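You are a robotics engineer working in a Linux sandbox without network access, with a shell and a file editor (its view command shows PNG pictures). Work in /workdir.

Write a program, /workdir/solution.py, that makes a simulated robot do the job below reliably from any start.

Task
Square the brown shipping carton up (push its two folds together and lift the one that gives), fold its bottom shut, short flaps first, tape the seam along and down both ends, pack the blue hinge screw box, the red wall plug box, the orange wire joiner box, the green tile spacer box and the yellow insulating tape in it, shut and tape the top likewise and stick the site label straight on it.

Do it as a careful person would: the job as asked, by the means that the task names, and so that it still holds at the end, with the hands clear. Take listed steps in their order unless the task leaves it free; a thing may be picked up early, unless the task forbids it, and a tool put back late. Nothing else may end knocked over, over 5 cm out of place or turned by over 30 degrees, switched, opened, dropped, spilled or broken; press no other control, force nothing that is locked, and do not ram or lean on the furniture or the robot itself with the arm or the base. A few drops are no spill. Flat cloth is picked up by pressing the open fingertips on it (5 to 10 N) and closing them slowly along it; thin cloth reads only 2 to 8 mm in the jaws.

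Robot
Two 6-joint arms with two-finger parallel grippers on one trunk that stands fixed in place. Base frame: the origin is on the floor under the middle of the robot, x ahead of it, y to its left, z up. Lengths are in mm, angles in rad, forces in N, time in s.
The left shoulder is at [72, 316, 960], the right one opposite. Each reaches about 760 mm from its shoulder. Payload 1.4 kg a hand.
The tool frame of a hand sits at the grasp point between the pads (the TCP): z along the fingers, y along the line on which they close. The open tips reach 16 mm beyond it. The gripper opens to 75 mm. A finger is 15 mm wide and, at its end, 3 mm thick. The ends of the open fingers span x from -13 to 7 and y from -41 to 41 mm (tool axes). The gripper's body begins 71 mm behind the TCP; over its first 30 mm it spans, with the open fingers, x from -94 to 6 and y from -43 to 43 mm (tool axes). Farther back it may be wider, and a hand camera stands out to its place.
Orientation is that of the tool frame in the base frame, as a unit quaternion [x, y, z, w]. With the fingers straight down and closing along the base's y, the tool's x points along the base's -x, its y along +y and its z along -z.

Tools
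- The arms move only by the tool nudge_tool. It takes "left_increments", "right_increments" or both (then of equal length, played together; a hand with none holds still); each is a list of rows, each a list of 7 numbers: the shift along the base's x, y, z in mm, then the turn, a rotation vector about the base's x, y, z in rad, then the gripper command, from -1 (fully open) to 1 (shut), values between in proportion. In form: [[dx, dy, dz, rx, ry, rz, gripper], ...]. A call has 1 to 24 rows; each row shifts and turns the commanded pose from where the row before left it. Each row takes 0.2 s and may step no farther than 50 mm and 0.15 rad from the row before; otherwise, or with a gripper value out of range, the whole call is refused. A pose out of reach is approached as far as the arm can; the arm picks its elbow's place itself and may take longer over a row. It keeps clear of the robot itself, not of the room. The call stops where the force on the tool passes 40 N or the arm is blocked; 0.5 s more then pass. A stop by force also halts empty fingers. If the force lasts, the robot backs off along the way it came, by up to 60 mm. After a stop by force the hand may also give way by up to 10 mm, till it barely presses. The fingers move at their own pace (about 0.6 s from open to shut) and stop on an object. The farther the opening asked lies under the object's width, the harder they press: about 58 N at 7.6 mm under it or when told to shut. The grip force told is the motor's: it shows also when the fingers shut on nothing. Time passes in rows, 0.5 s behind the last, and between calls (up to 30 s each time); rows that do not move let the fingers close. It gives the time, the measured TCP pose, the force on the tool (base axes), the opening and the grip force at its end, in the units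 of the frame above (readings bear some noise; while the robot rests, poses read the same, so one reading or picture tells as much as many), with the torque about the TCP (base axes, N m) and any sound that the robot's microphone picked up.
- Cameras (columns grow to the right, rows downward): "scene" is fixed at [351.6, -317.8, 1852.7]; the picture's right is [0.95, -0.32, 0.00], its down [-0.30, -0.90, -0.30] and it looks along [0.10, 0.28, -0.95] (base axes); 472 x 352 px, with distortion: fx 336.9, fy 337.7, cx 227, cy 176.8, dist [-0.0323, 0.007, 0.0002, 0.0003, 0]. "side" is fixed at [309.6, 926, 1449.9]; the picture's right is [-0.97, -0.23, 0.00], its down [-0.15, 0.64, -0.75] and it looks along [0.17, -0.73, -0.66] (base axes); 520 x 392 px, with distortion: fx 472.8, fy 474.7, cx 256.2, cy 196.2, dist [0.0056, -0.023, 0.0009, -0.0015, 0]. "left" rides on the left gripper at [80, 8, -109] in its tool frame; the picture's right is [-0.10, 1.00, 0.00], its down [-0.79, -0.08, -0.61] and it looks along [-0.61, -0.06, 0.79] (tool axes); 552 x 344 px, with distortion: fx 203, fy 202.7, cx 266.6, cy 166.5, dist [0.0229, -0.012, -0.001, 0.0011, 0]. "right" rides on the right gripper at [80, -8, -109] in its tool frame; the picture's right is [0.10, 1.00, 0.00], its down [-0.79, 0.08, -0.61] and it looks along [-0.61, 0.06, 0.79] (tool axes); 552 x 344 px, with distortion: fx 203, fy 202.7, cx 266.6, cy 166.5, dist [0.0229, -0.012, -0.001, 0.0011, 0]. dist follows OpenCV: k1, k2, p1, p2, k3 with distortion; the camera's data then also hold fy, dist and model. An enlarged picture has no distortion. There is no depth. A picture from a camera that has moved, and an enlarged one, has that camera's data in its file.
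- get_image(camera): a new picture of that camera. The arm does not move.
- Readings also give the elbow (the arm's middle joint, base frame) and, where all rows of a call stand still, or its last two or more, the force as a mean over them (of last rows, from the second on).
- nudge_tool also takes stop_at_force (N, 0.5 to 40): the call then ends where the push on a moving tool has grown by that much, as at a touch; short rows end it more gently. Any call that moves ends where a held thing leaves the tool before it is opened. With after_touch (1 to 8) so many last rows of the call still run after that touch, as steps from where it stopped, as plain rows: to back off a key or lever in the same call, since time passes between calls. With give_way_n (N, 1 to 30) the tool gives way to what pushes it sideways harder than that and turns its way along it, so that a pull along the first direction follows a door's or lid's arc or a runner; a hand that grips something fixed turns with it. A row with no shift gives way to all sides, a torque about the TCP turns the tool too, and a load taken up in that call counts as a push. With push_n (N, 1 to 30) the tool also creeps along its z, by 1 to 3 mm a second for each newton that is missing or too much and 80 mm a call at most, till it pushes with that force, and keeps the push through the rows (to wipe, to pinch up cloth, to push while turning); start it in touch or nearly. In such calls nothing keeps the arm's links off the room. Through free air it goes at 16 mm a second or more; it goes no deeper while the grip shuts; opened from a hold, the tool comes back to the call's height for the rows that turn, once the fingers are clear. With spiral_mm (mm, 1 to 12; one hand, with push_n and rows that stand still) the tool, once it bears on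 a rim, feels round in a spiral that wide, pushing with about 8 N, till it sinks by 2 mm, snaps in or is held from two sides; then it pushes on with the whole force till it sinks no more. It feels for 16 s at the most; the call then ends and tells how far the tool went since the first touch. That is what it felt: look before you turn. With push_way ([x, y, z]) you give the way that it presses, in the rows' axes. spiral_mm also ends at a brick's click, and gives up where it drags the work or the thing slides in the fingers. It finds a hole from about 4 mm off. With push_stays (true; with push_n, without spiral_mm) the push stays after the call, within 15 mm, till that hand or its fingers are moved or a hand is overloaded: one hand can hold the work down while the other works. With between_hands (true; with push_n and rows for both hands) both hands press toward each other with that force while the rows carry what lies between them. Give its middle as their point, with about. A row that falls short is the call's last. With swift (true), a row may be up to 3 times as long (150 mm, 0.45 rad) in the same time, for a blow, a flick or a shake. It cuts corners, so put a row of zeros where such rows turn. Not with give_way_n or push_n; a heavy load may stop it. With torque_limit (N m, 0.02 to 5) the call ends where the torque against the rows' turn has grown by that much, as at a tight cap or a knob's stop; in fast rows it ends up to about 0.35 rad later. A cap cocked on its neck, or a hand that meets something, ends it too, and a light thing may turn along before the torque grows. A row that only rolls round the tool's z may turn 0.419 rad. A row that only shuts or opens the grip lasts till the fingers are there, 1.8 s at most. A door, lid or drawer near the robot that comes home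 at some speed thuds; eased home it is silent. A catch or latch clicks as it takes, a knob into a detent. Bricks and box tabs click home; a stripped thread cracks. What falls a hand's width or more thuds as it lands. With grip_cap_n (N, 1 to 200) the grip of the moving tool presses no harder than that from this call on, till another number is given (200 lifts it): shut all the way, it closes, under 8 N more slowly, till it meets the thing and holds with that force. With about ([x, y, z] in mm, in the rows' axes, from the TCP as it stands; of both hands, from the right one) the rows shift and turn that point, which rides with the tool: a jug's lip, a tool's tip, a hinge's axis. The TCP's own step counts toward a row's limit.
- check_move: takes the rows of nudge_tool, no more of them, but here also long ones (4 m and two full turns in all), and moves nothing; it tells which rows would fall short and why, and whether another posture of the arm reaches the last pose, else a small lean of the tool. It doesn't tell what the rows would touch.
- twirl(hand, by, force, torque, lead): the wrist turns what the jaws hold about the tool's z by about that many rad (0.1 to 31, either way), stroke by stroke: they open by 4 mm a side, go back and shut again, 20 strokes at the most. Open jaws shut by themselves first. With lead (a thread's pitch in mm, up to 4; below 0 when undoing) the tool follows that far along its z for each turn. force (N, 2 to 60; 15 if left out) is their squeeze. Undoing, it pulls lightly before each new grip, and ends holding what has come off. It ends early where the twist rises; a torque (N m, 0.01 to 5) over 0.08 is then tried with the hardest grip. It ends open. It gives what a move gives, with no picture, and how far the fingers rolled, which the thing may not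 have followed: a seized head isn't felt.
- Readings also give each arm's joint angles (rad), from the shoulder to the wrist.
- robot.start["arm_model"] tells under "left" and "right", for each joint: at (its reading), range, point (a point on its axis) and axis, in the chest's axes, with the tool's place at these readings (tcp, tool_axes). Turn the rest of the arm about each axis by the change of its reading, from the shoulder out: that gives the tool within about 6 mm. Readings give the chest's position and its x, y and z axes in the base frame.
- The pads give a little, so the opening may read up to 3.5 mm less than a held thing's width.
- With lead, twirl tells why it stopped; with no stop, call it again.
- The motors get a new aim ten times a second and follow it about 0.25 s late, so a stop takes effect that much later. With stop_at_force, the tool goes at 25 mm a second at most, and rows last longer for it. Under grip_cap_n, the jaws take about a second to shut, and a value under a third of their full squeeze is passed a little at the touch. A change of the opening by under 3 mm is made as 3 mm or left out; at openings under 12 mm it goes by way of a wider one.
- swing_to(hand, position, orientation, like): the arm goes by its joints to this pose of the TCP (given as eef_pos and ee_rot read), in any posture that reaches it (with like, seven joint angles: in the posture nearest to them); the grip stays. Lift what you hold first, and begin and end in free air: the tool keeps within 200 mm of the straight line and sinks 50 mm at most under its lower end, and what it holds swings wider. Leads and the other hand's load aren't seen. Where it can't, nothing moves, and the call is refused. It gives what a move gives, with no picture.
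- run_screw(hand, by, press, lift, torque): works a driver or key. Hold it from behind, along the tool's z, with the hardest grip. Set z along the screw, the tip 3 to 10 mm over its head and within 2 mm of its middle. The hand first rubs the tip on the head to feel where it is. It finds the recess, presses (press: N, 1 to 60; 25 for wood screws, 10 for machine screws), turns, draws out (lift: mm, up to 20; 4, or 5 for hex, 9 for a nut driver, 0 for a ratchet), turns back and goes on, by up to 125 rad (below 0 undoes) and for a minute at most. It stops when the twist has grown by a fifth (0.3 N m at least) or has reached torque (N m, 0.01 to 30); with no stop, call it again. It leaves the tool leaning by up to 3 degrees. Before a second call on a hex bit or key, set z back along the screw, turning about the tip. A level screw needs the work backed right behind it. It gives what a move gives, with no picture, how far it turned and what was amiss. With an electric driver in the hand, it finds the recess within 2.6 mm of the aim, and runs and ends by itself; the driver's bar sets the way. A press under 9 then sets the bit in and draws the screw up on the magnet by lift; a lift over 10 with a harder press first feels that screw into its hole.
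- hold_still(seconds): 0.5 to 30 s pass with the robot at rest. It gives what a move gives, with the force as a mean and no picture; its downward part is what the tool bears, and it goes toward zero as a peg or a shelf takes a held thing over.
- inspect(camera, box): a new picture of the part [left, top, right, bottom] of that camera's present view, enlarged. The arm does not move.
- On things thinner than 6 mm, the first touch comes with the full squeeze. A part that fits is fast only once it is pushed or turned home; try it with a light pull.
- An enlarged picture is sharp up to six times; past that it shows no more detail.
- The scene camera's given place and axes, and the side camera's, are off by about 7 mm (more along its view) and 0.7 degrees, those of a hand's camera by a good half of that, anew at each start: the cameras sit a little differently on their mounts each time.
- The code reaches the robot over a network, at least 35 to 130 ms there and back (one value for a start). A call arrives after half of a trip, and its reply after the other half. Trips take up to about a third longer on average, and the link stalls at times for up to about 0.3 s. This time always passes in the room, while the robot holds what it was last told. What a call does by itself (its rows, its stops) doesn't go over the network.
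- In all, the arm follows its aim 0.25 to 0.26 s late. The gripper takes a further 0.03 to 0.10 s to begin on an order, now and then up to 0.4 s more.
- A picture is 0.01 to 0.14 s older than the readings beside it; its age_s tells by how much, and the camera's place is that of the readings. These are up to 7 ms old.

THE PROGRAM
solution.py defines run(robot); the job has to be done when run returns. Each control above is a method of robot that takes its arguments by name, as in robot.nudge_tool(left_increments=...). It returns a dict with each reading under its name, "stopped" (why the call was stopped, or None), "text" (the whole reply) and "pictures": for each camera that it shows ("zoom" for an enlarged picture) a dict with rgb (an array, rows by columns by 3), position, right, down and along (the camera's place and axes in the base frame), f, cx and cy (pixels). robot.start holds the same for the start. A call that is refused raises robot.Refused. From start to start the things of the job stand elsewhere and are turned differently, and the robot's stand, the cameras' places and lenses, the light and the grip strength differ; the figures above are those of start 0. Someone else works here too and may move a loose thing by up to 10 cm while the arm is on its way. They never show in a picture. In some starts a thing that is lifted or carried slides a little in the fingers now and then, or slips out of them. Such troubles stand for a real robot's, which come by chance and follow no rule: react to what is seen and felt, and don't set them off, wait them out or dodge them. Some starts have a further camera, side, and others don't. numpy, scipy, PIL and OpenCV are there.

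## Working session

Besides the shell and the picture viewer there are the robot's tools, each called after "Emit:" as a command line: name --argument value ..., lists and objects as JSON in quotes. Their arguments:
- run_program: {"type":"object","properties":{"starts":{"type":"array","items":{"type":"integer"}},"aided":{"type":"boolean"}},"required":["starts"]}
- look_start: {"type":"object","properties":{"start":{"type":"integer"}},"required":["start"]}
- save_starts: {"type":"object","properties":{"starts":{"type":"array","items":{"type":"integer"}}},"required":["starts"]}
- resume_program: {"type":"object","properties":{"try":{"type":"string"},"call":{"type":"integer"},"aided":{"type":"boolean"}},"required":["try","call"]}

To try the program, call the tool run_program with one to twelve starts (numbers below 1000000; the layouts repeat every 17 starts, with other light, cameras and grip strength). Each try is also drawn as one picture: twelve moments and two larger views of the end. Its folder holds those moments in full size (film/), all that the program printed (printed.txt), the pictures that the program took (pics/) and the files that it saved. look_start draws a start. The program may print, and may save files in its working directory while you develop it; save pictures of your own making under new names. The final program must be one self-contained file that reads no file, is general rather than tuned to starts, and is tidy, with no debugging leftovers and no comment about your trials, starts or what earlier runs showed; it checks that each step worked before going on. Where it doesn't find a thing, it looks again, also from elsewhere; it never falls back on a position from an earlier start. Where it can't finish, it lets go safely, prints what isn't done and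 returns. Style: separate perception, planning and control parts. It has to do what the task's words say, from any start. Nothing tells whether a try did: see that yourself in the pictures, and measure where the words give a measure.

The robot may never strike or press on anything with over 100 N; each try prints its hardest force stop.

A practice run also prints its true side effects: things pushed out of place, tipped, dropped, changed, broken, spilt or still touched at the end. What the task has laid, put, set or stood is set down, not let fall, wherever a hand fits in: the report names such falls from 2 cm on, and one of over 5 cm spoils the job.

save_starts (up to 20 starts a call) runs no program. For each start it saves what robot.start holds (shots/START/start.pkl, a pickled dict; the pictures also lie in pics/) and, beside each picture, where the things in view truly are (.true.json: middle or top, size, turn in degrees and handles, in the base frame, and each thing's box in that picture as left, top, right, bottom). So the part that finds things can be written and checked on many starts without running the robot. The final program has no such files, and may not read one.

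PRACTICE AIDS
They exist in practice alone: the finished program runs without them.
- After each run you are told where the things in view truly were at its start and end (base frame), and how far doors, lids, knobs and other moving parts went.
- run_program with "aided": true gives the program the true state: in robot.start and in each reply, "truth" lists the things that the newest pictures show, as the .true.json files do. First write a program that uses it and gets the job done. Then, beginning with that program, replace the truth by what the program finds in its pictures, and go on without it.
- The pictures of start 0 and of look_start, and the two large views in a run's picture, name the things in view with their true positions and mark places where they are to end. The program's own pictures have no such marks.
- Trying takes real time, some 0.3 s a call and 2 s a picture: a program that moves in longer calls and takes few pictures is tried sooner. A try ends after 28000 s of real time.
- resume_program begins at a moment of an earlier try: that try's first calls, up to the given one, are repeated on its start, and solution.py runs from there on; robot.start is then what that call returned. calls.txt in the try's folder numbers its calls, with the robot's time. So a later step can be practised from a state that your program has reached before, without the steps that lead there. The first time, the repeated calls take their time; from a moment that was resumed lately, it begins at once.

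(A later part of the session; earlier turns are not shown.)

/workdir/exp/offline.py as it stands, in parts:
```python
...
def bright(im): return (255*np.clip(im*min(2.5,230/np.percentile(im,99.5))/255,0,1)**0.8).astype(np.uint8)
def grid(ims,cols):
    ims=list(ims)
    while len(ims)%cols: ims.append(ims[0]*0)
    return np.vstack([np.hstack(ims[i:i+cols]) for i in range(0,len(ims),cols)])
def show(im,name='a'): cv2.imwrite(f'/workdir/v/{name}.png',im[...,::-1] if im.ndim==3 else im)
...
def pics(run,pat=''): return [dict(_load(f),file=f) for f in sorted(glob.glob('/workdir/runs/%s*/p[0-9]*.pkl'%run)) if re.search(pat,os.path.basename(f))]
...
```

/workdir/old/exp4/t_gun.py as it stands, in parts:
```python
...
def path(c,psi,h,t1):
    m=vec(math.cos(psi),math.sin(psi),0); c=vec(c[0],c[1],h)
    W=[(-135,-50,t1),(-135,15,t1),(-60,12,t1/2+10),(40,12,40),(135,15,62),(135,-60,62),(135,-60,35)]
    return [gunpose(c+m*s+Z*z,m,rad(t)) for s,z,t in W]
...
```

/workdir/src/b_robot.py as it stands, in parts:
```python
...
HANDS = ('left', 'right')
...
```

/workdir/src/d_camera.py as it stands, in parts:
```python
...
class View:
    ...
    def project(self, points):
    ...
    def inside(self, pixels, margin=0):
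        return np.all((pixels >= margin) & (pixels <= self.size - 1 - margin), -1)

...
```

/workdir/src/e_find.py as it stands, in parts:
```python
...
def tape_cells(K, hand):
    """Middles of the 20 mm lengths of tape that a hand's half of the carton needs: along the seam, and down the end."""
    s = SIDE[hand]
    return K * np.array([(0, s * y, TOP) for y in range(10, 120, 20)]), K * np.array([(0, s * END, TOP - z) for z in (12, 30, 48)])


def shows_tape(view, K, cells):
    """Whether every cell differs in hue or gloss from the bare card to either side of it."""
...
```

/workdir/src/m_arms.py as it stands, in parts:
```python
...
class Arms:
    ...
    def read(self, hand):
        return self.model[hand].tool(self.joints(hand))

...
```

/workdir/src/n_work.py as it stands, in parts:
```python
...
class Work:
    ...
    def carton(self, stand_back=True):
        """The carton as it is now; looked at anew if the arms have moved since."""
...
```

```bash
cd /workdir && sed -n 180,314p src/k_poses.py; cat src/c_things.py | sed -n 55,135p
```

```text
# ======================================================================================
# PLANNING: the tape gun and the label
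# ======================================================================================
GUN_GRIP = vec(-29, 0, 7)  # where on its handle the gun is taken
PADS = vec(-3, 0, 6)       # where in the tool frame it pivots between the fingers
# The gun's slope, raised on its toe, and the hand's pitch. While the gun is steep the hand hardly turns, lest it drag the toe along.
GUN_SWING = ((0, 90), (4, 90), (11, 88), (19, 80), (26, 70), (33, 55), (39, 36), (45, 19), (52, 9), (60, 2), (69, -3))
# For each side that the gun may lie on: the rolls at which to let go of it, its slope then, and the rest that it settles in.
RIGHTING = {0: ((0,), 0, (0, 0)), 90: ((35, 48), 0, (0, 0)), 270: ((-35, -48), 0, (0, 0)), 180: ((-100,), 8, (-90, 21))}
GUN_REST = Pose((470, -400, 1110), heading(2))
GUN_SHOWN = Pose((440, -490, 970), rot(X, 80) @ rot(Y, 90)) * GUN_HELD.inv()
ROLLER_AIM = ((-END - 10, -110, 110, END + 10), (9, 15, 2, 6))  # along the seam: by how much the soft wrist leaves the roller short of it
LABEL_GRIP = -40.0


def gun_grip(gun):
    return level_pose(*gun.p, gun.yaw) * Pose(GUN_GRIP, heading(90))


def room_beside_handle(room, gun, opening):
    return Obstacles(room.boxes(without=('gun',))).clearance(placed(hand_balls(opening), gun_grip(gun)))


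def opening_for_gun(room, gun):
    """As wide as the things beside the gun's handle allow."""
    return next((opening for opening in (44, 40, 36) if room_beside_handle(room, gun, opening) > 8), 32)


def gun_place(room, gun):
    """Where to put the gun back: where it lay, or a little aside where that leaves the hand more room."""
    others = Obstacles(room.boxes(without=('gun',)))

    def ease(place):
        free = min(20, room_beside_handle(room, place, 44), others.clearance(placed(GUN_BALLS, place)))
        return free - norm(place.p - gun.p) / 4 - place.angle_to(gun) / 2

    return max((gun * level_pose(0, aside, 0, turn) for aside in range(-30, 31, 3) for turn in (-8, -4, 0, 4, 8)), key=ease)


def hand_ease(arm, pose, opening, boxes, other_arm):
    """The room that the hand has at a pose near the table, and on its way there."""
    space = Space(arm, hand_balls(round(opening)), boxes, other_arm)
    return min(15, Obstacles(boxes).clearance(placed(space.outline, pose)), 4 * space.ease(pose, 4), space.ease(pose.backed(45), 15))


def plan_carrying_gun(arm, room, home, other_arm):
    """A firm grip on the gun's handle, the opening for it, how the gun sits in it, where to let go, and how the gun will lie then; or None."""
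    gun, others, clutter = room.gun, room.boxes(without=('gun',)), room.boxes(without=('handle',))
    obstacles, openings = Obstacles(others), across_handle(gun) + vec(14, 20, 28, 40)

    def grips():
        for along, pitch, turn, tilt in itertools.product((35, 18, 0, -25, -45), (130, 110, 90, 70, 50), (0, 180), (0, -15, 15)):
            hold = Pose(R=rot(X, -roll_of(gun))) * Pose((along, 0, 4), heading(pitch, turn))
            grip = gun * Pose(R=rot(X, tilt)) * hold
            free = {opening: hand_ease(arm, grip, opening, clutter, other_arm) for opening in openings}
            opening = max(free, key=lambda opening: free[opening] + opening / 2)
            if free[opening] > 2:
                yield free[opening] + along / 4 + opening / 2 - 2 * abs(tilt) - abs(pitch - 90) / 20, grip, opening, hold

    def places():
        spots = [level_pose(x, y, 0, yaw) for x in range(380, 561, 60) for y in range(-480, -199, 40) for yaw in range(-90, 61, 30)]
        rolls, slope, rest = RIGHTING[roll_of(gun)]
        for roll, spot in itertools.product(rolls, [level_pose(*home.p[:2], 0, home.yaw)] + spots):
            held, lying = spot * resting_gun(roll, slope), spot * resting_gun(*rest)
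            free = min(obstacles.clearance(np.vstack([placed(GUN_BALLS, held), placed(GUN_BALLS, lying)])), room_beside_handle(room, lying, 40))
            if free > (20 if roll else 2) and (roll or norm(lying.p - gun.p) > 15):
                yield min(free, 45 if roll else 2) - norm(lying.p - home.p) / 5 - abs(spot.yaw - home.yaw) / 4, held, lying

    for (_, grip, opening, hold), (_, held, lying) in sorted(itertools.product(grips(), places()), key=lambda move: -move[0][0] - move[1][0]):
        release = held * hold
        if release.R[2, 2] < 0 and arm.margin([release, release.moved(45 * Z)]) > 0.06:
            if hand_ease(arm, release, openings[0], others, other_arm) > 4:
                return grip, opening, hold.inv(), release, lying
    return None


def plan_pushing_gun(arm, room, home, other_arm):
    """Where the shut fingertips start and end a push on the gun's roll that brings it clear of its neighbours, and where it will lie."""
    gun, others = room.gun, room.boxes(without=('gun',))
    roll, obstacles = Pose((*(gun * (HUB * (1, 1, 0)))[:2], TABLE_Z + 32)), Obstacles(others)

    def pushes():
        for azimuth, far in itertools.product(range(0, 360, 15), (50, 80, 110)):
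            way = rot(Z, azimuth) @ X
            before, midway, after = (obstacles.clearance(placed(GUN_BALLS, gun.moved(share * far * way))) for share in (0, 0.5, 1))
            pushed = gun.moved(far * way)
            if min(midway, after) > min(before, 10) and 340 < pushed.p[0] < max(540, gun.p[0]):
                yield min(after, 50) + min(room_beside_handle(room, pushed, 44), 20) - norm(pushed.p - home.p) / 3, way, far

    for _, way, far in sorted(pushes(), key=lambda push: -push[0]):
        for run_up, pitch, azimuth, twist in itertools.product((80, 105), (70, 55), (0, 30, -30, 60), (0, 90, -90)):
            start, end = (touch(roll, by * way, heading(pitch, azimuth, twist)) for by in (-run_up, far - 55))
            if hand_ease(arm, start, 0, room.boxes(), other_arm) > 2 and hand_ease(arm, end, 0, others, other_arm) > 5:
                return start, end, gun.moved(far * way)
    raise Trouble('there is no way to move the tape gun from where it lies')


def tilting_gun(lying, pivot, slope, pitch, borne):
    """The right hand's pose that has the gun, which pivots about a point of its own, raised on its toe."""
    point, axes = lying.turned(rot(lying.R[:, 1], slope), lying * GUN_TOE) * pivot, heading(pitch, lying.yaw)
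    return Pose(point - axes @ PADS, axes).pushing(borne * Z, point)


def hoisting_gun(gun):
    """The right hand's way that raises the lightly held handle and turns under it, till the gun hangs from the fingers."""
    return [tilting_gun(gun, gun.inv() * gun_grip(gun) * PADS, slope, pitch, 2.3 + slope / 60) for slope, pitch in GUN_SWING[1:]]


def lowering_gun(home, held):
    """The way back: the hand's pose that stands the gun on its toe, and those that lay it down."""
    pivot, bend = held.inv() * PADS, deg(math.atan2(held.R[0, 0], held.R[2, 0]))
    first = np.clip(64 - bend, -4, 12)
    return (tilting_gun(home, pivot, bend + first, first, 0),
            [tilting_gun(home, (pivot[0], 0, np.interp(slope, (0, 60), (-2, pivot[2]))), slope, max(pitch, first), 0.6)
             for slope, pitch in GUN_SWING[::-1] if slope < bend + first - 3])


def rolling(K, held, y, z, lean, force=(0, 0, 0), azimuth=0.0, skew=0.0):
    """The right hand's pose that has the gun's roller over the seam at y, z; its handle leans to the right, and back by `skew`."""
    x = np.interp(y, *ROLLER_AIM)
    gun = touch(K, (x, y, z), rot(Y, -skew) @ rot(Z, azimuth) @ rot(X, lean) @ rot(Y, 90), force, ROLLER)
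    tool = gun * held.inv()
    return Pose(tool.p, tool.R, gun.loads)


def left_end_skew(space, K, held):
    """The skew that leaves the right arm the most reach and the most room while the gun runs up the left end."""
    def ease(skew):
        joints = [space.arm.joints(rolling(K, held, END + y, TOP + z, 3, azimuth=5, skew=skew)) for y, z in ((35, -46), (12, -16))]
        return min(min(space.clearance(q), 100 * joint_margin(q)) for q in joints)

    return max(range(-9, 18, 2), key=ease)

        walls = ((-INNER_W * across, -X, INNER_L, LONG_HINGE), (INNER_W * across, X, INNER_L, LONG_HINGE),
                 (INNER_L * Y, np.cross(Z, across), INNER_W, SHORT_HINGE), (-INNER_L * Y, np.cross(across, Z), INNER_W, SHORT_HINGE))
        for (middle, out, span, hinge), upper, lower in zip(walls, self.upper, self.lower):
            wall = pose * Pose(middle + out * CARD / 2, np.column_stack([out, np.cross(Z, out), Z]))
            boxes.append(Box(wall, (CARD, 2 * (span + CARD * cos(self.shear)), 2 * hinge)))
            for up, angle in ((1, upper), (-1, lower)):
                boxes.append(Box(wall * Pose(up * hinge * Z, rot(Y, -up * angle)) * Pose(up * FLAP / 2 * Z), (CARD, 2 * span - 5, FLAP)))
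        return boxes

    def tape(self):
        """Thin boxes for the tape that keeps a shut end shut."""
        parts = [((0, 0, TOP), (TAPE, 2 * END, 2))] + [((0, s * END, TOP - 30), (TAPE, 2, 60)) for s in (-1, 1)]
        shut = [up for up, flaps in ((1, self.upper), (-1, self.lower)) if flaps == FOLDED]
        return [Box(self.pose * Pose(vec(1, 1, up) * middle), size) for up in shut for middle, size in parts]


Goods = collections.namedtuple('Goods', 'name size colour round')  # a colour is (hue from, hue to, least saturation)
GOODS = (Goods('blue hinge screw box', (90, 52, 38), (105, 125, 100), False),
         Goods('red wall plug box', (95, 55, 40), (-10, 4, 100), False),
         Goods('orange wire joiner box', (75, 48, 36), (5, 16, 135), False),
         Goods('green tile spacer box', (85, 54, 34), (50, 95, 60), False),
         Goods('yellow insulating tape', (56, 56, 19), (18, 36, 135), True))

# The tape gun's frame sits in the middle of its handle: x toward the roller, z along the roll's axis.
GUN_Z, GUN_WEIGHT, GUN_RED = 769.0, 3.9, (-8, 7, 100)
HANDLE, HANDLE_TOP, HUB, HUB_RADIUS = (130, 22, 34), (130, 22, 24), vec(123, 25.5, 26), 36.0
ROLLER, GUN_MASS_CENTRE, GUN_TOE = vec(231, -34, 0), vec(111, 14, 0), vec(241, -1, -29)
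RED, BROWN, STEEL = range(3)
GUN_PARTS = ((RED, np.vstack([corners(vec(*HANDLE) - cut) for cut in ((0, 6, 10), (6, 0, 10), (6, 8, 2))])),  # handle
             (BROWN, prism(ring(HUB, 53)[::2], -24, 24)), (BROWN, prism(((172, 44), (217, -38), (226, -44)), -24, 24)),  # roll, strip
             (RED, prism(ring(HUB, 37)[::2], 25)), (RED, prism(ring(HUB, 37)[::2], -25)),  # hub
             (STEEL, prism(((50, -12), (50, 40), (154, 40), (238, -30), (230, -39)), -29, -26)))  # plate
GUN_HULL = np.vstack([points for _, points in GUN_PARTS] + [prism(ring(ROLLER, 14)[::4], -24, 24), prism(ring(HUB, 10)[::4], 27)])
GUN_BALLS = np.vstack([beads((-60, 0, 0), (60, 0, 0), 13, 12), beads(ROLLER - 20 * Z, ROLLER + 20 * Z, 12, 10),
                       beads((211, -26, -27), (66, 0, -27), 6, 12)] +
                      [np.column_stack([ring((*HUB[:2], z), 43)[::2], np.full(16, 14)]) for z in (-14, 14)])
GUN_RESTS = ((0, 0), (90, 6.7), (180, 3.7), (-90, 21), (-90, -47))  # the rolls and slopes at which it rests on a table
GUN_HELD = Pose((23, 0, 13), rot(Y, -18))  # about how it hangs in the right hand's tool frame

# The label's frame has x along it, away from the free end that overhangs the feeder.
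LABEL, LABEL_Z = (114, 76, 0.2), 815.0


def resting_gun(roll, slope):
    """The gun on the table under the origin, rolled about its handle; unrolled, it lies on its plate."""
    R = rot(Y, -slope) @ rot(X, roll)
    return Pose((TABLE_Z - (GUN_HULL @ R[2]).min()) * Z, R)


def roll_of(gun):
    return 90 * round(deg(math.atan2(gun.R[2, 1], gun.R[2, 2])) / 90) % 360


def across_handle(gun):
    """The handle's width as seen from above."""
    return HANDLE[2] if roll_of(gun) % 180 else HANDLE[1]


class Room:
    """Where the things were last seen; packed goods in the carton's frame. What is in a hand or not yet found is left out."""

    def __init__(self):
        self.carton = self.gun = self.feeder = self.board = None
        self.goods, self.packed = {}, {}
        self.gun_zone = None  # a box round wherever a fallen gun may reach, till it has been made out

    def boxes(self, without=()):
        boxes = [Box(pose, goods.size) for goods, pose in self.goods.items() if goods not in without]
        if self.carton and 'carton' not in without:
            boxes += self.carton.boxes() + [Box(self.carton.pose * pose, goods.size) for goods, pose in self.packed.items()]
        if self.gun and 'gun' not in without:
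            boxes += [] if 'handle' in without else [Box(self.gun, HANDLE)]
            boxes += [Box(self.gun * Pose((152, -14, 0)), (182, 66, 58)), Box(self.gun * Pose((63, 12, -27)), (22, 48, 4))]
            boxes += [Box(self.gun * level_pose(*HUB[:2], 0, yaw), (110, 44, 58)) for yaw in (0, 45, 90, 135)]
        if self.gun_zone:
            boxes.append(self.gun_zone)
        if self.feeder and 'feeder' not in without:
            boxes.append(Box(self.feeder * Pose((28, 0, -39)), (120, 118, 75)))
        if self.board:
            boxes.append(Box(self.board * Pose(R=rot(Y, 30)) * Pose((10, 0, 150)), (20, 440, 300)))
        return boxes
```

```bash
cd /workdir && awk '/^== /{on=($2==9||$2==10)} on' runs/084_start52/log.txt | head -110 | cut -c1-190; ls runs/084_start52 | head -50
```

```text
== 9 folding the bottom's long flaps (resume at 244, t=351)
#247 fold_long_flaps:6 L(284 511 1064) e(1 -2 -3) F(-0 -0 -1) w33.9 R(291 -500 1053) e(1 -2 -1) F(-1 0 -1) w0.0
#249 fold_long_flaps:7 R(391 25 991) e(4 -4 4) F(-0 0 0) w0.0
#251 fold_long_flaps:8 L(525 98 979) e(1 2 -4) F(-5 -0 -1) w33.9
#253 fold_long_flaps:10 L(525 47 981) e(2 1 -3) F(4 1 1) w33.9 R(386 21 926) e(-1 -8 -8) F(-1 0 4) w0.0 | S(438 -39) y0.0 s-2 (-1 -0 93 99)
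#255 fold_long_flaps:11 L(524 47 981) e(-0 1 -3) F(-0 0 0) w3.0 | S(439 -40) y-1.0 s-2 (-2 -0 93 100)
#257 fold_long_flaps:13 L(489 49 966) e(-0 3 -6) F(0 -1 9) w3.0 | S(436 -40) y-1.0 s-2 (-2 37 93 100)
#259 fold_long_flaps:14 R(388 -82 989) e(1 -0 -3) F(1 -0 0) w0.0 | S(437 -40) y-1.0 s-2 (-2 37 84 88)
#261 fold_long_flaps:15 L(474 49 948) e(2 2 -2) F(2 -1 8) w3.0 | S(438 -40) y-1.0 s-2 (-2 66 87 89)
#263 fold_long_flaps:17 R(483 -75 977) e(-1 -3 2) F(-4 -1 -1) w0.0
#265 fold_long_flaps:18 R(478 -79 951) e(4 -7 -4) F(4 1 5) w0.0 | S(438 -40) y-1.0 s-2 (-2 67 88 89)
#267 fold_long_flaps:20 L(473 47 947) e(1 1 -3) F(1 1 0) w15.9 | S(438 -40) y-1.0 s-2 (-2 68 88 89)
#269 fold_long_flaps:21 L(450 105 960) e(3 -0 -2) F(1 -0 -1) w15.9
#271 fold_long_flaps:27 R(469 -80 926) e(1 -8 -4) F(1 -1 15) w0.0 | S(436 -40) y-1.0 s-2 (-2 90 90 90)
#273 fold_long_flaps:30 L(450 105 959) e(3 -0 -2) F(0 -0 0) w0.6
#275 fold_long_flaps:31 L(331 -45 1005) e(1 2 0) F(-1 1 -1) w0.6
#277 fold_long_flaps:32 L(346 -45 1001) e(-4 1 -4) F(-1 1 -2) w0.6 | S(436 -40) y-1.0 s-2 (2 90 90 90)
#279 fold_long_flaps:34 L(420 -14 934) e(1 3 -1) F(0 0 9) w0.6 R(470 -80 926) e(2 -9 -4) F(-0 -0 13) w0.0 | S(436 -40) y-1.0 s-2 (90 90 90 90)
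#281 fold_long_flaps:35 L(391 -28 989) e(2 2 -7) F(-0 -1 -1) w0.6 R(499 -74 988) e(1 -2 2) F(-4 -1 -2) w0.0 | S(437 -39) y-1.0 s-2 (48 53 89 89)
#283 carton:4 R(294 -499 1058) e(5 -1 3) F(1 -0 0) w0.0
#285 carton:4 L(286 515 1063) e(4 2 -4) F(1 0 1) w0.6
   SEEN S(435 -39) y-1.0 s-2 (48 53 82 87)  TRUE S(437 -39) y-1.0 s-2 (48 53 89 89) fits (1.18 0.76 0.76 0.60) 4 1.18
== 10 taping the bottom (resume at 285, t=408)
#288 sight_gun:2 R(291 -499 1056) e(2 -1 1) F(-0 0 0) w75.0
#290 sight_gun:7 R(380 -364 883) e(2 -1 3) F(-2 0 0) w75.0
   GUN seen (404 -363 769) 2 r0 true (401 -361 769) yaw 2.0 tilt 0 fresh
#293 grip_handle:2 R(379 -364 881) e(1 -1 1) F(-1 -0 1) w32.4
#295 grip_handle:3 R(378 -366 800) e(1 -2 2) F(1 0 0) w32.4
#297 grip_handle:4 R(377 -365 798) e(1 -3 2) F(-1 -0 -0) w32.4
#299 grip_handle:4 R(376 -364 798) e(0 -3 2) F(-2 0 -0) w32.4
#301 grip_handle:5 R(378 -364 760) e(1 -3 2) F(-1 0 2) w32.4
#303 grip_handle:8 R(377 -364 759) e(1 -3 2) F(0 -0 2) w22.2
#305 take_gun:8 R(486 -364 946) e(-101 -9 -54) F(-2 2 -3) w21.9
#307 take_gun:8 R(584 -359 996) e(-3 -4 -4) F(-2 0 -2) w21.9
#309 take_gun:9 R(584 -358 995) e(-3 -4 -5) F(-1 1 -4) w21.9
#311 take_gun:11 R(587 -357 1036) e(-0 -3 -4) F(1 -0 -5) w21.9
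#313 carton:4 R(489 -404 1114) e(2 -4 3) F(2 -1 -4) w21.9
   SEEN S(435 -39) y-1.0 s-2 (48 53 81 87)  TRUE S(437 -39) y-1.0 s-2 (48 53 89 89) fits (1.17) 1 1.17
#316 measure_gun:3 R(451 -516 973) e(-0 -3 -1) F(0 1 -3) w21.9
#319 tape_right_half:4 L(286 515 1064) e(3 2 -3) F(0 -0 0) w60.6
#321 tape_right_half:5 L(485 42 1047) e(2 3 2) F(1 1 0) w60.6
#323 tape_right_half:7 L(482 43 955) e(-1 5 -5) F(-2 3 17) w59.4 | S(445 -40) y-1.0 s-2 (88 90 90 90)
#325 tape_right_half:9 R(452 -191 1154) e(5 -5 -0) F(2 0 -2) w21.9
#327 tape_right_half:10 R(447 -190 1130) e(-0 -5 -2) F(-1 -0 2) w21.9 | S(446 -40) y-1.0 s-2 (90 90 90 90) heard: rip
#329 tape_right_half:11 R(449 -336 1108) e(-4 3 -7) F(-2 2 -0) w21.9 heard: rip, snap, rip
#331 tape_right_half:12 R(446 -402 1054) e(0 -4 1) F(0 0 -4) w21.9
#333 tape_right_half:13 R(443 -391 1050) e(-2 1 -3) F(0 -6 -4) w21.9 | S(446 -39) y-1.0 s-2 (90 90 90 90) heard: rip
#335 tape_right_half:14 R(444 -392 1013) e(-2 1 1) F(-0 -6 -3) w21.9 heard: rip
#337 tape_right_half:15 R(447 -356 1237) e(1 -5 -0) F(-1 0 -8) w21.9 heard: snap
#339 tape_right_half:16 L(483 38 1015) e(0 -0 -5) F(-0 1 -0) w60.6 | S(439 -39) y-1.0 s-2 (90 90 90 90)
#341 tape_right_half:17 R(485 -405 1110) e(-1 -5 -2) F(3 -1 -3) w21.9
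#343 carton:4 L(287 511 1064) e(4 -1 -3) F(2 2 2) w60.6
   SEEN S(437 -38) y-1.0 s-2 (90 90 90 90)  TRUE S(439 -39) y-1.0 s-2 (90 90 90 90) fits (1.05 0.79) 2 1.05
#346 measure_gun:3 R(451 -516 970) e(1 -4 -4) F(-1 1 -2) w21.9
#349 tape_left_half:5 L(383 -42 992) e(2 -1 2) F(0 -0 2) w60.6
#351 tape_left_half:6 L(380 -39 951) e(-2 2 -9) F(-0 1 18) w59.1
#353 tape_left_half:8 R(420 140 1126) e(-1 -2 -14) F(0 4 -2) w21.9
#355 tape_left_half:9 L(381 -36 949) e(-0 4 -10) F(0 -3 19) w59.1
#357 tape_left_half:10 R(418 113 1131) e(-2 -6 -6) F(1 9 -2) w21.9 heard: rip
#359 tape_left_half:11 R(419 111 1164) e(-2 -8 -6) F(-1 4 -5) w21.9 heard: rip
#361 tape_left_half:12 R(428 56 1200) e(-1 -2 -5) F(2 2 -1) w21.9
#363 tape_left_half:13 R(461 -5 1194) e(2 -2 -4) F(-1 -0 -6) w21.9
#365 tape_left_half:14 R(457 -6 1184) e(-2 -4 -4) F(2 2 5) w21.9 heard: rip
#367 tape_left_half:15 R(460 -97 1183) e(-3 2 -5) F(1 2 4) w21.9 heard: rip, rip
#369 tape_left_half:16 R(447 -311 1233) e(-2 -5 -2) F(0 0 -2) w21.9 heard: snap
#371 tape_left_half:17 L(382 -41 996) e(1 0 -4) F(-0 0 -2) w60.6 | S(438 -38) y-1.0 s-2 (90 90 90 90)
#373 tape_left_half:18 R(487 -405 1109) e(1 -5 -3) F(2 -1 -3) w21.9
#375 measure_gun:3 R(450 -515 973) e(-0 -2 -1) F(-0 -0 -6) w21.9
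#378 put_gun_back:4 R(562 -342 1043) e(1 -5 -2) F(3 -0 -5) w21.9
#380 put_gun_back:5 R(560 -343 997) e(-1 -5 2) F(0 0 -3) w21.9
#382 put_gun_back:7 R(560 -342 997) e(-0 -5 2) F(-0 -1 -4) w21.9
#384 put_gun_back:8 R(405 -353 852) e(32 -7 95) F(-1 -0 -1) w21.9
#386 put_gun_back:8 R(377 -355 766) e(4 -8 9) F(-1 -1 6) w21.9
#388 put_gun_back:9 R(374 -353 759) e(1 -7 2) F(-0 0 2) w44.1
#390 put_gun_back:10 R(370 -352 841) e(-3 -6 -6) F(-1 0 -1) w44.1
#392 sight_gun:2 R(370 -352 842) e(-3 -6 -5) F(0 -1 -0) w75.0
#394 sight_gun:7 R(373 -352 874) e(-3 -5 -6) F(-1 -0 -1) w75.0
   GUN seen (405 -354 769) 2 r0 true (402 -353 769) yaw 2.0 tilt 0 fresh
#397 carton:4 L(287 513 1061) e(5 1 -6) F(1 -0 1) w60.6
#399 carton:4 R(290 -500 1047) e(1 -2 -7) F(0 0 -1) w75.0
   SEEN S(435 -38) y-1.3 s-2 (90 90 90 90)  TRUE S(438 -38) y-1.0 s-2 (90 90 90 90) fits (1.16) 1 1.16
#404 <genexpr>:0 L(520 184 934) e(4 1 1) F(0 0 1) w60.6
== 10 taping the bottom (resume at 404, t=559)
#407 carton:4 L(287 513 1064) e(5 -0 -3) F(-0 0 1) w60.6
   SEEN S(435 -38) y-1.2 s-2 (90 90 90 90)  TRUE S(438 -38) y-1.0 s-2 (90 90 90 90) fits (1.14) 1 1.14
#410 sight_gun:7 R(379 -359 879) e(1 -3 -1) F(-0 -0 1) w75.0
   GUN seen (405 -355 769) 2 r0 true (402 -353 769) yaw 2.0 tilt 0 fresh
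#413 grip_handle:2 R(377 -359 876) e(-1 -4 -4) F(0 -0 -0) w45.0
#415 grip_handle:3 R(378 -359 798) e(-0 -3 0) F(2 -0 0) w45.0
#417 grip_handle:4 R(378 -357 798) e(-0 -3 0) F(-1 -0 1) w45.0
#419 grip_handle:5 R(378 -357 760) e(-1 -4 0) F(-0 -1 2) w45.0
#421 grip_handle:8 R(377 -357 757) e(-1 -3 -2) F(0 -1 1) w22.2
#423 take_gun:8 R(486 -355 944) e(-102 -9 -55) F(-1 0 -2) w21.9
#425 take_gun:8 R(583 -351 996) e(-5 -6 -4) F(-1 -0 -2) w21.9
#427 take_gun:9 R(585 -350 996) e(-3 -4 -3) F(-1 -0 -4) w21.9
#429 take_gun:11 R(585 -351 1033) e(-4 -5 -7) F(-0 0 -5) w21.9
#431 carton:4 R(486 -404 1108) e(0 -4 -4) F(1 0 -6) w21.9
   SEEN S(435 -38) y-1.2 s-2 (90 90 90 90)  TRUE S(438 -38) y-1.0 s-2 (90 90 90 90) fits (1.15) 1 1.15
#434 measure_gun:3 R(448 -516 971) e(-3 -3 -3) F(-1 2 -2) w21.9
#437 tape_right_half:5 L(484 47 1047) e(4 2 2) F(-1 1 0) w60.6
#439 tape_right_half:7 L(482 53 953) e(3 8 -7) F(-2 4 16) w59.4 | S(456 -39) y-1.0 s-2 (90 90 90 90) tilt91
#441 tape_right_half:9 R(443 -184 1159) e(3 -4 4) F(1 -0 -3) w21.9
#443 tape_right_half:10 R(436 -186 1129) e(-4 -6 -4) F(-1 -0 5) w21.9
#445 tape_right_half:11 R(441 -331 1110) e(-5 3 -7) F(0 2 1) w21.9
#447 tape_right_half:12 R(437 -399 1053) e(-1 -6 -2) F(0 0 -1) w21.9
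#449 tape_right_half:13 R(435 -389 1048) e(-4 -2 -6) F(0 -7 -4) w21.9
#451 tape_right_half:14 R(436 -390 1012) e(-3 -3 -2) F(-0 -6 -3) w21.9 heard: rip
#453 tape_right_half:15 R(437 -351 1237) e(-2 -5 -2) F(-1 1 -7) w21.9 heard: snap
#455 tape_right_half:16 L(483 47 1014) e(4 2 -5) F(-0 1 -1) w60.6 | S(449 -40) y-1.0 s-2 (90 90 90 90)
#457 tape_right_half:17 R(485 -406 1109) e(-1 -6 -3) F(2 -1 -2) w21.9
calls.txt
ck_0.0_12608.pkl
ck_104.5_10322.pkl
ck_161.2_10308.pkl
ck_216.7_10299.pkl
ck_249.8_10311.pkl
ck_276.5_10337.pkl
ck_303.8_10319.pkl
ck_325.2_10303.pkl
ck_350.7_10339.pkl
ck_407.8_10282.pkl
ck_558.9_9441.pkl
ck_687.2_9246.pkl
ck_71.6_12752.pkl
ck_793.1_9253.pkl
film
film.png
hist.pkl
log.txt
p0005_survey_scene.pkl
p0006_survey_scene.pkl
p0007_survey_scene.pkl
p0008_survey_scene.pkl
p0009_survey_scene.pkl
p0010_survey_scene.pkl
p0011_survey_scene.pkl
p0014_look_round_left.pkl
p0017_look_round_left.pkl
p0020_look_round_left.pkl
p0023_look_round_left.pkl
p0026_look_round_left.pkl
p0029_look_round_left.pkl
p0034_look_round_left.pkl
p0039_look_round_right.pkl
p0042_look_round_right.pkl
p0045_look_round_right.pkl
p0048_look_round_right.pkl
p0051_look_round_right.pkl
p0054_look_round_right.pkl
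p0059_look_round_right.pkl
p0078_views_scene.pkl
p0118_views_scene.pkl
p0156_views_scene.pkl
p0179_views_scene.pkl
p0200_views_scene.pkl
p0217_views_scene.pkl
p0230_views_scene.pkl
p0245_views_scene.pkl
p0286_views_scene.pkl
p0291_sight_gun_right.pkl
```

```bash
cd /workdir && ls runs/084_start52 | grep -i "p0[3-7]" | tr '\n' ' '; cat exp/t36.py; cat sheet.py | head -30; grep -n "def shows_tape" -A22 src/*.py | cut -d- -f3- | cut -c1-170; grep -n "def tape_cells" -A10 src/*.py | cut -c1-170
```

```text
p0314_views_scene.pkl p0317_held_gun_scene.pkl p0344_views_scene.pkl p0347_held_gun_scene.pkl p0376_held_gun_scene.pkl p0395_sight_gun_right.pkl p0400_views_scene.pkl p0401_<genexpr>_scene.pkl p0402_<genexpr>_scene.pkl p0405_<genexpr>_left.pkl p0408_views_scene.pkl p0411_sight_gun_right.pkl p0432_views_scene.pkl p0435_held_gun_scene.pkl p0460_held_gun_scene.pkl p0479_sight_gun_right.pkl p0484_views_scene.pkl p0499_views_scene.pkl p0500_<genexpr>_scene.pkl p0501_<genexpr>_scene.pkl p0504_<genexpr>_left.pkl p0507_views_scene.pkl p0512_sight_gun_right.pkl p0533_views_scene.pkl p0536_held_gun_scene.pkl p0563_held_gun_scene.pkl p0582_sight_gun_right.pkl p0587_views_scene.pkl p0588_<genexpr>_scene.pkl p0589_<genexpr>_scene.pkl p0592_<genexpr>_left.pkl p0595_views_scene.pkl p0598_sight_gun_right.pkl p0623_views_scene.pkl p0626_held_gun_scene.pkl p0651_held_gun_scene.pkl p0670_sight_gun_right.pkl p0675_views_scene.pkl p0690_views_scene.pkl p0691_<genexpr>_scene.pkl p0692_<genexpr>_scene.pkl p0695_<genexpr>_left.pkl exec(open('/workdir/exp/offline.py').read())
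ims=[]
for arg in sys.argv[1:]:
    run,n1,n2=arg.split(':')
    A=[a for a in pics(run,'genexpr') if run+'/' in a['file'] and int(n1)<int(os.path.basename(a['file'])[1:5])<int(n2)][-2:]
    for a in A:
        v=a['view']; K=a['room'].carton.pose; im=cv2.resize(bright(v.rgb),(520,346)); k=np.array([520,346])/v.size
        res=[]
        for h in HANDS:
            for nm,c in zip(('seam','leg'),tape_cells(K,h)):
                u=v.project(c)
                if v.inside(u,8).all() and abs(u.mean(0)-v.size/2).max()<70:
                    res.append('%s %s %d'%(h[0],nm,shows_tape(v,K,c)))
                    for p in u*k: cv2.circle(im,(int(p[0]),int(p[1])),2,(0,0,255),-1)
        cv2.putText(im,run.split('start')[1]+' '+os.path.basename(a['file'])[-9:-4]+' '+','.join(res),(2,14),0,0.5,(255,0,0),1); ims.append(im)
show(grid(ims,2))
#!/usr/bin/env python3
# usage: sheet.py [run|-] [pattern] [cols] [width] -> v/a.png, contact sheet of the snaps of a run
import sys,glob,cv2,numpy as np,os,re
a=sys.argv[1:]+[None]*4
runs=sorted(glob.glob('/workdir/runs/*'),key=lambda s:int(os.path.basename(s).split('_')[0]))
n,_,st=(a[0] or '-').partition('_')
run=runs[-1] if n=='-' else [r for r in runs if int(os.path.basename(r).split('_')[0])==int(n) and (not st or r.split('start')[1]==st)][0]
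fs=[f for f in sorted(glob.glob(run+'/s[0-9]*.png')) if re.search(a[1] or '.',os.path.basename(f))]
cols=int(a[2] or 3); W=int(a[3] or 520); H=W*3//4
ims=[]
for f in fs:
    im=cv2.imread(f); k=min(W/im.shape[1],H/im.shape[0]); im=cv2.resize(im,None,fx=k,fy=k,interpolation=cv2.INTER_CUBIC if k>1 else cv2.INTER_AREA)
    g=min(2.0,230/np.percentile(im,99.5)); im=(255*np.clip(im*g/255,0,1)**0.8).astype(np.uint8)
    o=np.zeros((H,W,3),np.uint8); o[:im.shape[0],:im.shape[1]]=im[:H,:W]
    cv2.putText(o,os.path.basename(f)[1:-4],(4,14),0,0.5,(0,255,255),1); ims.append(o)
while len(ims)%cols: ims.append(ims[0]*0)
cv2.imwrite('/workdir/v/a.png',np.vstack([np.hstack(ims[i:i+cols]) for i in range(0,len(ims),cols)]))
print(run,len(fs))
src/e_find.py:182:def shows_tape(view, K, cells):
    """Whether every cell differs in hue or gloss from the bare card to either side of it."""
    along = unit(cells[1] - cells[0])

    def colours(across):
        points = cells[:, None] + np.array([x * K.R[:, 0] + t * along for x in across for t in (-3, 0, 3)])
        return np.median(np.log(view.sample(points)[0] + 5.0), 1)

    red, green, blue = (colours((-15, -12, -9, 9, 12, 15)) - (colours((34, 37, 40)) + colours((-34, -37, -40))) / 2).T
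    return bool(np.all(np.abs(red - green) + 0.5 * np.abs(green - blue) + 0.25 * np.abs(green) > 0.06))
src/e_find.py:176:def tape_cells(K, hand):
src/e_find.py-177-    """Middles of the 20 mm lengths of tape that a hand's half of the carton needs: along the seam, and down the end."""
src/e_find.py-178-    s = SIDE[hand]
src/e_find.py-179-    return K * np.array([(0, s * y, TOP) for y in range(10, 120, 20)]), K * np.array([(0, s * END, TOP - z) for z in (12, 30, 48)])
src/e_find.py-180-
src/e_find.py-181-
src/e_find.py-182-def shows_tape(view, K, cells):
src/e_find.py-183-    """Whether every cell differs in hue or gloss from the bare card to either side of it."""
src/e_find.py-184-    along = unit(cells[1] - cells[0])
src/e_find.py-185-
src/e_find.py-186-    def colours(across):
```

```bash
cd /workdir && awk '/^== /{on=($2==10)} on' runs/084_start52/log.txt | sed -n 111,215p | grep -v "grip_handle\|put_gun\|take_gun\|sight_gun\|carton:4" | cut -c1-170
```

```text
#503 <genexpr>:0 L(524 226 848) e(5 1 4) F(-1 0 1) w0.0
== 10 taping the bottom (resume at 503, t=687)
   SEEN S(439 -19) y-0.7 s-2 (90 90 90 90)  TRUE S(441 -19) y0.0 s-2 (90 90 90 90) fits (1.14) 1 1.14
   GUN seen (406 -355 769) 2 r0 true (402 -353 769) yaw 2.0 tilt 0 fresh
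   SEEN S(439 -19) y-0.6 s-2 (90 90 90 90)  TRUE S(441 -19) y0.0 s-2 (90 90 90 90) fits (1.13) 1 1.13
#535 measure_gun:3 R(449 -514 968) e(-1 -1 -6) F(-1 0 -5) w21.9
#538 tape_right_half:4 L(285 514 1064) e(2 1 -3) F(0 0 0) w60.3
#540 tape_right_half:5 L(487 53 1046) e(4 1 1) F(-1 1 0) w60.3
#542 tape_right_half:7 L(486 60 951) e(3 8 -9) F(-1 4 17) w59.1 | S(459 -21) y-1.0 s-2 (90 90 90 90)
#544 tape_right_half:9 R(449 -176 1158) e(0 -3 3) F(2 0 -2) w21.9 | S(459 -21) y-1.0 s-2 (90 90 90 90) tilt91
#546 tape_right_half:10 R(445 -177 1129) e(-4 -4 -3) F(-1 -0 4) w21.9 | S(460 -21) y-1.0 s-2 (90 90 90 90) tilt91
#548 tape_right_half:11 R(448 -323 1110) e(-7 4 -7) F(-0 2 3) w21.9
#550 tape_right_half:12 R(447 -389 1052) e(-1 -3 -2) F(1 -1 -2) w21.9
#552 tape_right_half:13 R(443 -375 1049) e(-6 6 -6) F(0 -7 -4) w21.9
#554 tape_right_half:14 R(443 -375 1012) e(-5 5 -1) F(-0 -6 -5) w21.9
#556 tape_right_half:15 R(447 -342 1236) e(-2 -4 -3) F(-1 -1 -6) w21.9
#558 tape_right_half:16 L(485 53 1014) e(2 1 -6) F(0 -0 -1) w60.3 | S(454 -22) y-1.0 s-2 (90 90 90 90)
#560 tape_right_half:17 R(484 -403 1108) e(-2 -3 -4) F(2 -2 -3) w21.9
#562 measure_gun:3 R(447 -515 970) e(-3 -2 -4) F(-0 1 -3) w21.9
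   GUN seen (403 -353 769) 2 r0 true (398 -353 769) yaw 2.0 tilt 0 fresh
   SEEN S(452 -22) y-1.2 s-2 (90 90 90 90)  TRUE S(454 -22) y-1.0 s-2 (90 90 90 90) fits (1.17) 1 1.17
#591 <genexpr>:0 L(535 217 915) e(3 2 -0) F(0 1 1) w60.3
== 10 taping the bottom (resume at 591, t=793)
   SEEN S(452 -22) y-1.3 s-2 (90 90 90 90)  TRUE S(454 -22) y-1.0 s-2 (90 90 90 90) fits (1.16) 1 1.16
   GUN seen (403 -355 769) 2 r0 true (398 -353 769) yaw 2.0 tilt 0 fresh
   SEEN S(452 -22) y-1.4 s-2 (90 90 90 90)  TRUE S(454 -22) y-1.0 s-2 (90 90 90 90) fits (1.17) 1 1.17
#625 measure_gun:3 R(447 -513 968) e(-3 -1 -6) F(-0 1 -2) w21.9
#628 tape_right_half:5 L(510 58 1045) e(3 1 0) F(-0 -0 2) w60.3
#630 tape_right_half:7 L(510 63 954) e(3 7 -6) F(-2 3 16) w59.1 | S(472 -22) y-1.0 s-2 (90 90 90 90) tilt91
#632 tape_right_half:9 R(466 -171 1157) e(-2 -2 1) F(2 -0 -3) w21.9
#634 tape_right_half:10 R(464 -174 1130) e(-4 -4 -4) F(-0 -0 4) w21.9 heard: rip
#636 tape_right_half:11 R(465 -317 1109) e(-7 6 -8) F(2 1 3) w21.9 heard: rip, snap
#638 tape_right_half:12 R(462 -386 1053) e(-2 -4 -2) F(1 1 -2) w21.9 | S(473 -22) y-1.0 s-2 (90 90 90 90) tilt91
#640 tape_right_half:13 R(460 -375 1049) e(-4 1 -6) F(-0 -4 -4) w21.9 heard: rip
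#642 tape_right_half:14 R(462 -376 1012) e(-3 1 -2) F(1 -5 -2) w21.9 heard: rip
#644 tape_right_half:15 R(464 -336 1237) e(-2 -2 -3) F(-1 0 -8) w21.9 heard: snap
#646 tape_right_half:16 L(509 58 1012) e(2 1 -8) F(-1 0 -1) w60.3 | S(467 -23) y-1.0 s-2 (90 90 90 90)
#648 tape_right_half:17 R(482 -402 1107) e(-4 -2 -4) F(2 0 -2) w21.9
#650 measure_gun:3 R(448 -516 971) e(-3 -4 -3) F(-0 -0 -3) w21.9
   GUN seen (402 -352 769) 2 r0 true (399 -352 769) yaw 2.0 tilt 0 fresh
   SEEN S(464 -24) y-1.9 s-2 (90 90 90 90)  TRUE S(467 -23) y-1.0 s-2 (90 90 90 90) fits (1.13) 1 1.13
#677 take_by_end_walls:1 L(286 513 1063) e(3 1 -4) F(-1 -1 0) w0.0 R(286 -499 1050) e(-4 -1 -5) F(-0 -0 -2) w0.0
#679 take_by_end_walls:4 L(472 130 891) e(3 1 0) F(1 0 0) w0.0
#681 take_by_end_walls:4 R(457 -181 890) e(-1 -4 -0) F(2 -1 2) w0.0
#683 take_by_end_walls:5 L(468 102 892) e(0 2 1) F(-1 6 1) w0.0 R(453 -148 890) e(-6 -1 -1) F(-0 -8 1) w0.0 | S(467 -24) y-1.0 s-2 (90 90 90 90)
#685 put_on_site:10 L(440 137 887) e(1 -1 -4) F(-1 -1 0) w0.0 R(437 -168 887) e(-3 1 -4) F(-1 -1 1) w0.0 | S(442 -17) y0.0 s-2 (90 90 90 90)
   SEEN S(440 -16) y-0.1 s-2 (90 90 90 90)  TRUE S(442 -17) y0.0 s-2 (90 90 90 90) fits (1.21 1.21) 2 1.21
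#694 <genexpr>:0 L(470 179 949) e(4 2 1) F(2 2 -0) w0.0
GAVE UP taping the bottom did not work
```

```bash
cd /workdir && export OMP_NUM_THREADS=1; rm -f v/a.png; cat > exp/t44.py <<'E'
exec(open('/workdir/exp/offline.py').read())
ims=[]
run=sys.argv[1]
A=[a for a in pics(run,'genexpr') if run+'/' in a['file']]
for a in A[:int(sys.argv[2])]:
    v=a['view']; K=a['room'].carton.pose; im=cv2.resize(bright(v.rgb),(500,380)); k=np.array([500,380])/v.size
    res=[]
    for h in HANDS:
        for nm,c in zip(('seam','leg'),tape_cells(K,h)):
            u=v.project(c)
            if v.inside(u,8).all() and abs(u.mean(0)-v.size/2).max()<70:
                res.append('%s %s %d'%(h[0],nm,shows_tape(v,K,c)))
                for p in u*k: cv2.circle(im,(int(p[0]),int(p[1])),2,(0,0,255),-1)
    cv2.putText(im,os.path.basename(a['file'])[:5]+' '+','.join(res),(2,14),0,0.5,(255,0,0),1); ims.append(im)
show(grid(ims,3))
E
python3 exp/t44.py 084_start52 9
```

```text
(no output)
```

View /workdir/v/a.png

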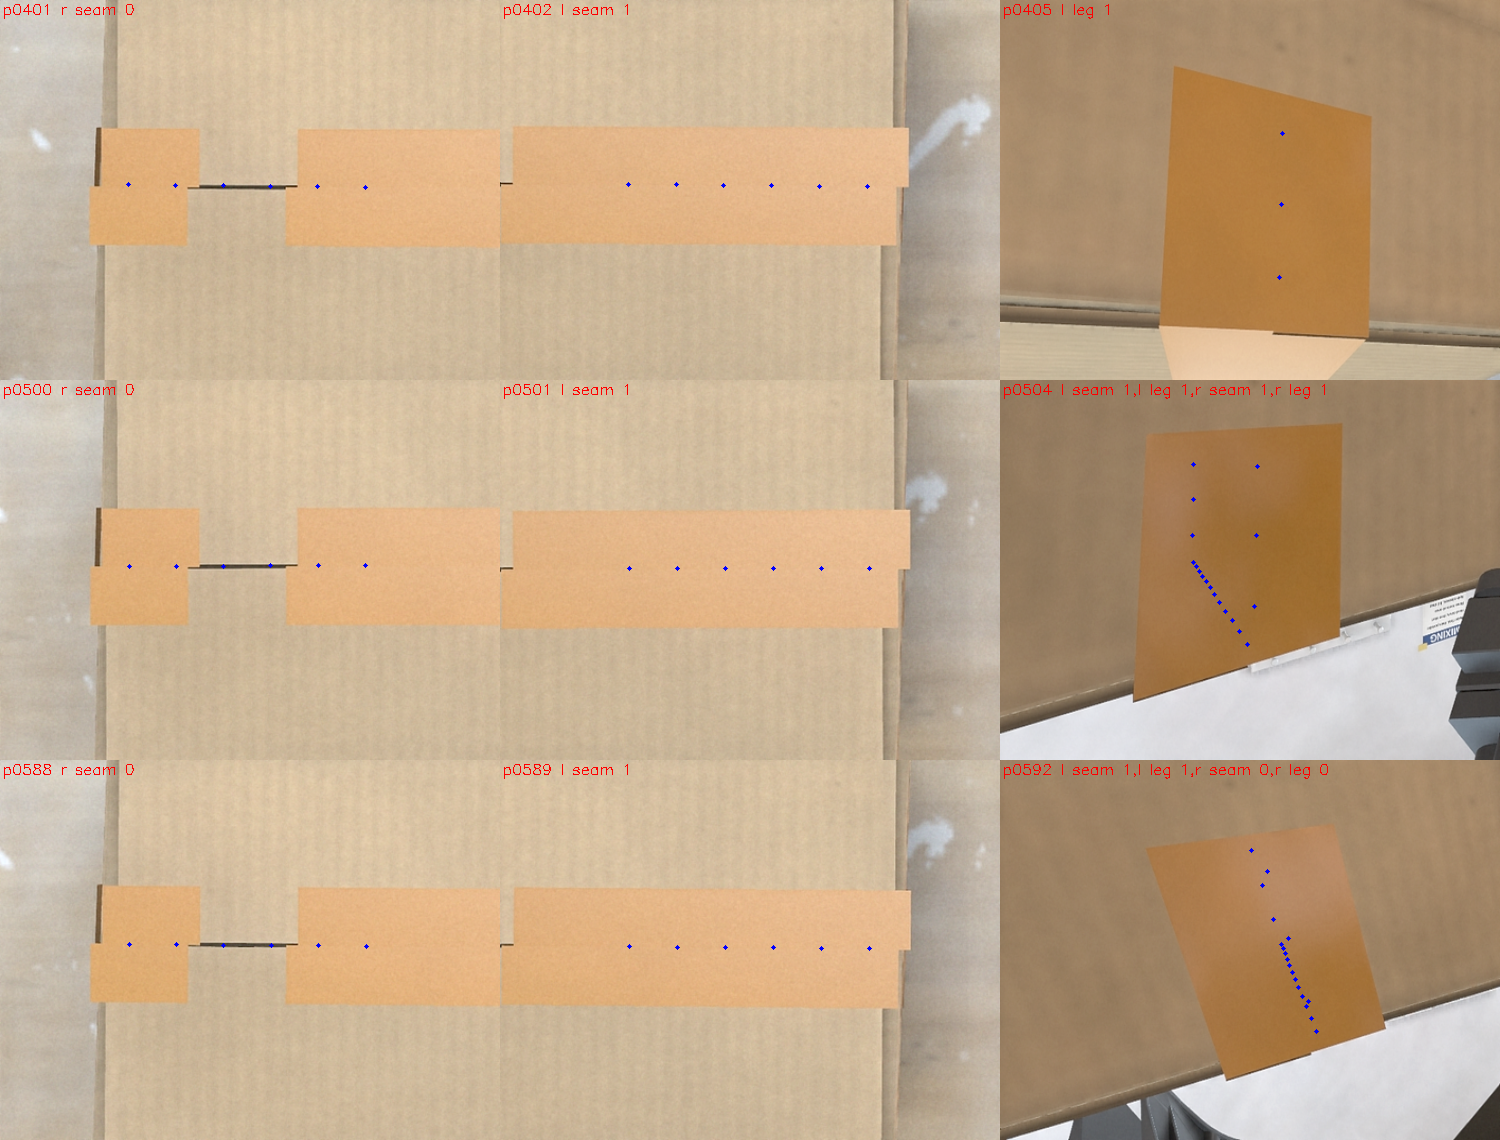

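```bash
cd /workdir && for d in $(ls -d runs/07[4-9]_* runs/08*); do f=$d/log.txt; [ -f $f ] || continue; r=$(grep -c "tape_right_half:10 " $f); l=$(grep -c "tape_left_half:10 " $f); n=$(grep "^== 10\|^== 25" $f | awk '{print $2}' | sort | uniq -c | awk '{printf "%s:%s ",$2,$1}'); [ "$r" != 0 ] && echo "$(basename $d) R$r L$l $n inj$(grep -c INJECTED $f)"; done | column -c 200; sed -n 1,60p src/a_geom.py | grep -n "touch_first" ; grep -n "def touch_first" -B12 -A6 src/a_geom.py; sed -n 14,24p src/k_poses.py; sed -n 172,180p src/k_poses.py
```

```text
91-    def moved(self, shift):
92-        return Pose(self.p + shift, self.R)
93-
94-    def backed(self, distance):
95-        return self.moved(-distance * self.R[:, 2])
96-
97-    def turned(self, R, about):
98-        return Pose(about + R @ (self.p - about), R @ self.R)
99-
100-    def pushing(self, force, point):
101-        return Pose(self.p, self.R, self.loads + ((np.array(force, float), point),))
102-
103:    def touch_first(self):
104-        """This pose without its loads and then with them, so that the tool lands on the spot before it presses."""
105-        return [Pose(self.p, self.R), self]
106-
107-    def blend(self, other, t):
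108-        return Pose(self.p + t * (other.p - self.p), exp_rot(t * log_rot(other.R @ self.R.T)) @ self.R)
109-


def touch(frame, point, axes, force=(0, 0, 0), tip=TIP):
    """The tool pose that has `tip` at a point and pushes there with a force; all three are given in the frame."""
    return (frame * Pose(vec(*point) - axes @ tip, axes)).pushing(frame.R @ force, frame * point)


def wobble(attempt, size):
    """A small level shift that differs from one attempt to the next, so that a retry does not repeat a near miss."""
    return size * vec(cos(125 * attempt), sin(125 * attempt), 0) if attempt else 0 * Z

PALM_OPENING = 60


def palm(K, x, y, azimuth, height=0.0, force=(0, 0, 0)):
    """The flat of the left hand's lower finger on the closed flaps."""
    tip = vec(-3, -PALM_OPENING / 2 - 3, 16)
    pose = touch(K, (x, y, TOP + height), heading(19, azimuth, 90), tip=tip)
    return pose.pushing(K.R @ force, pose * (tip - 15 * Z))
bash: column: command not found
```

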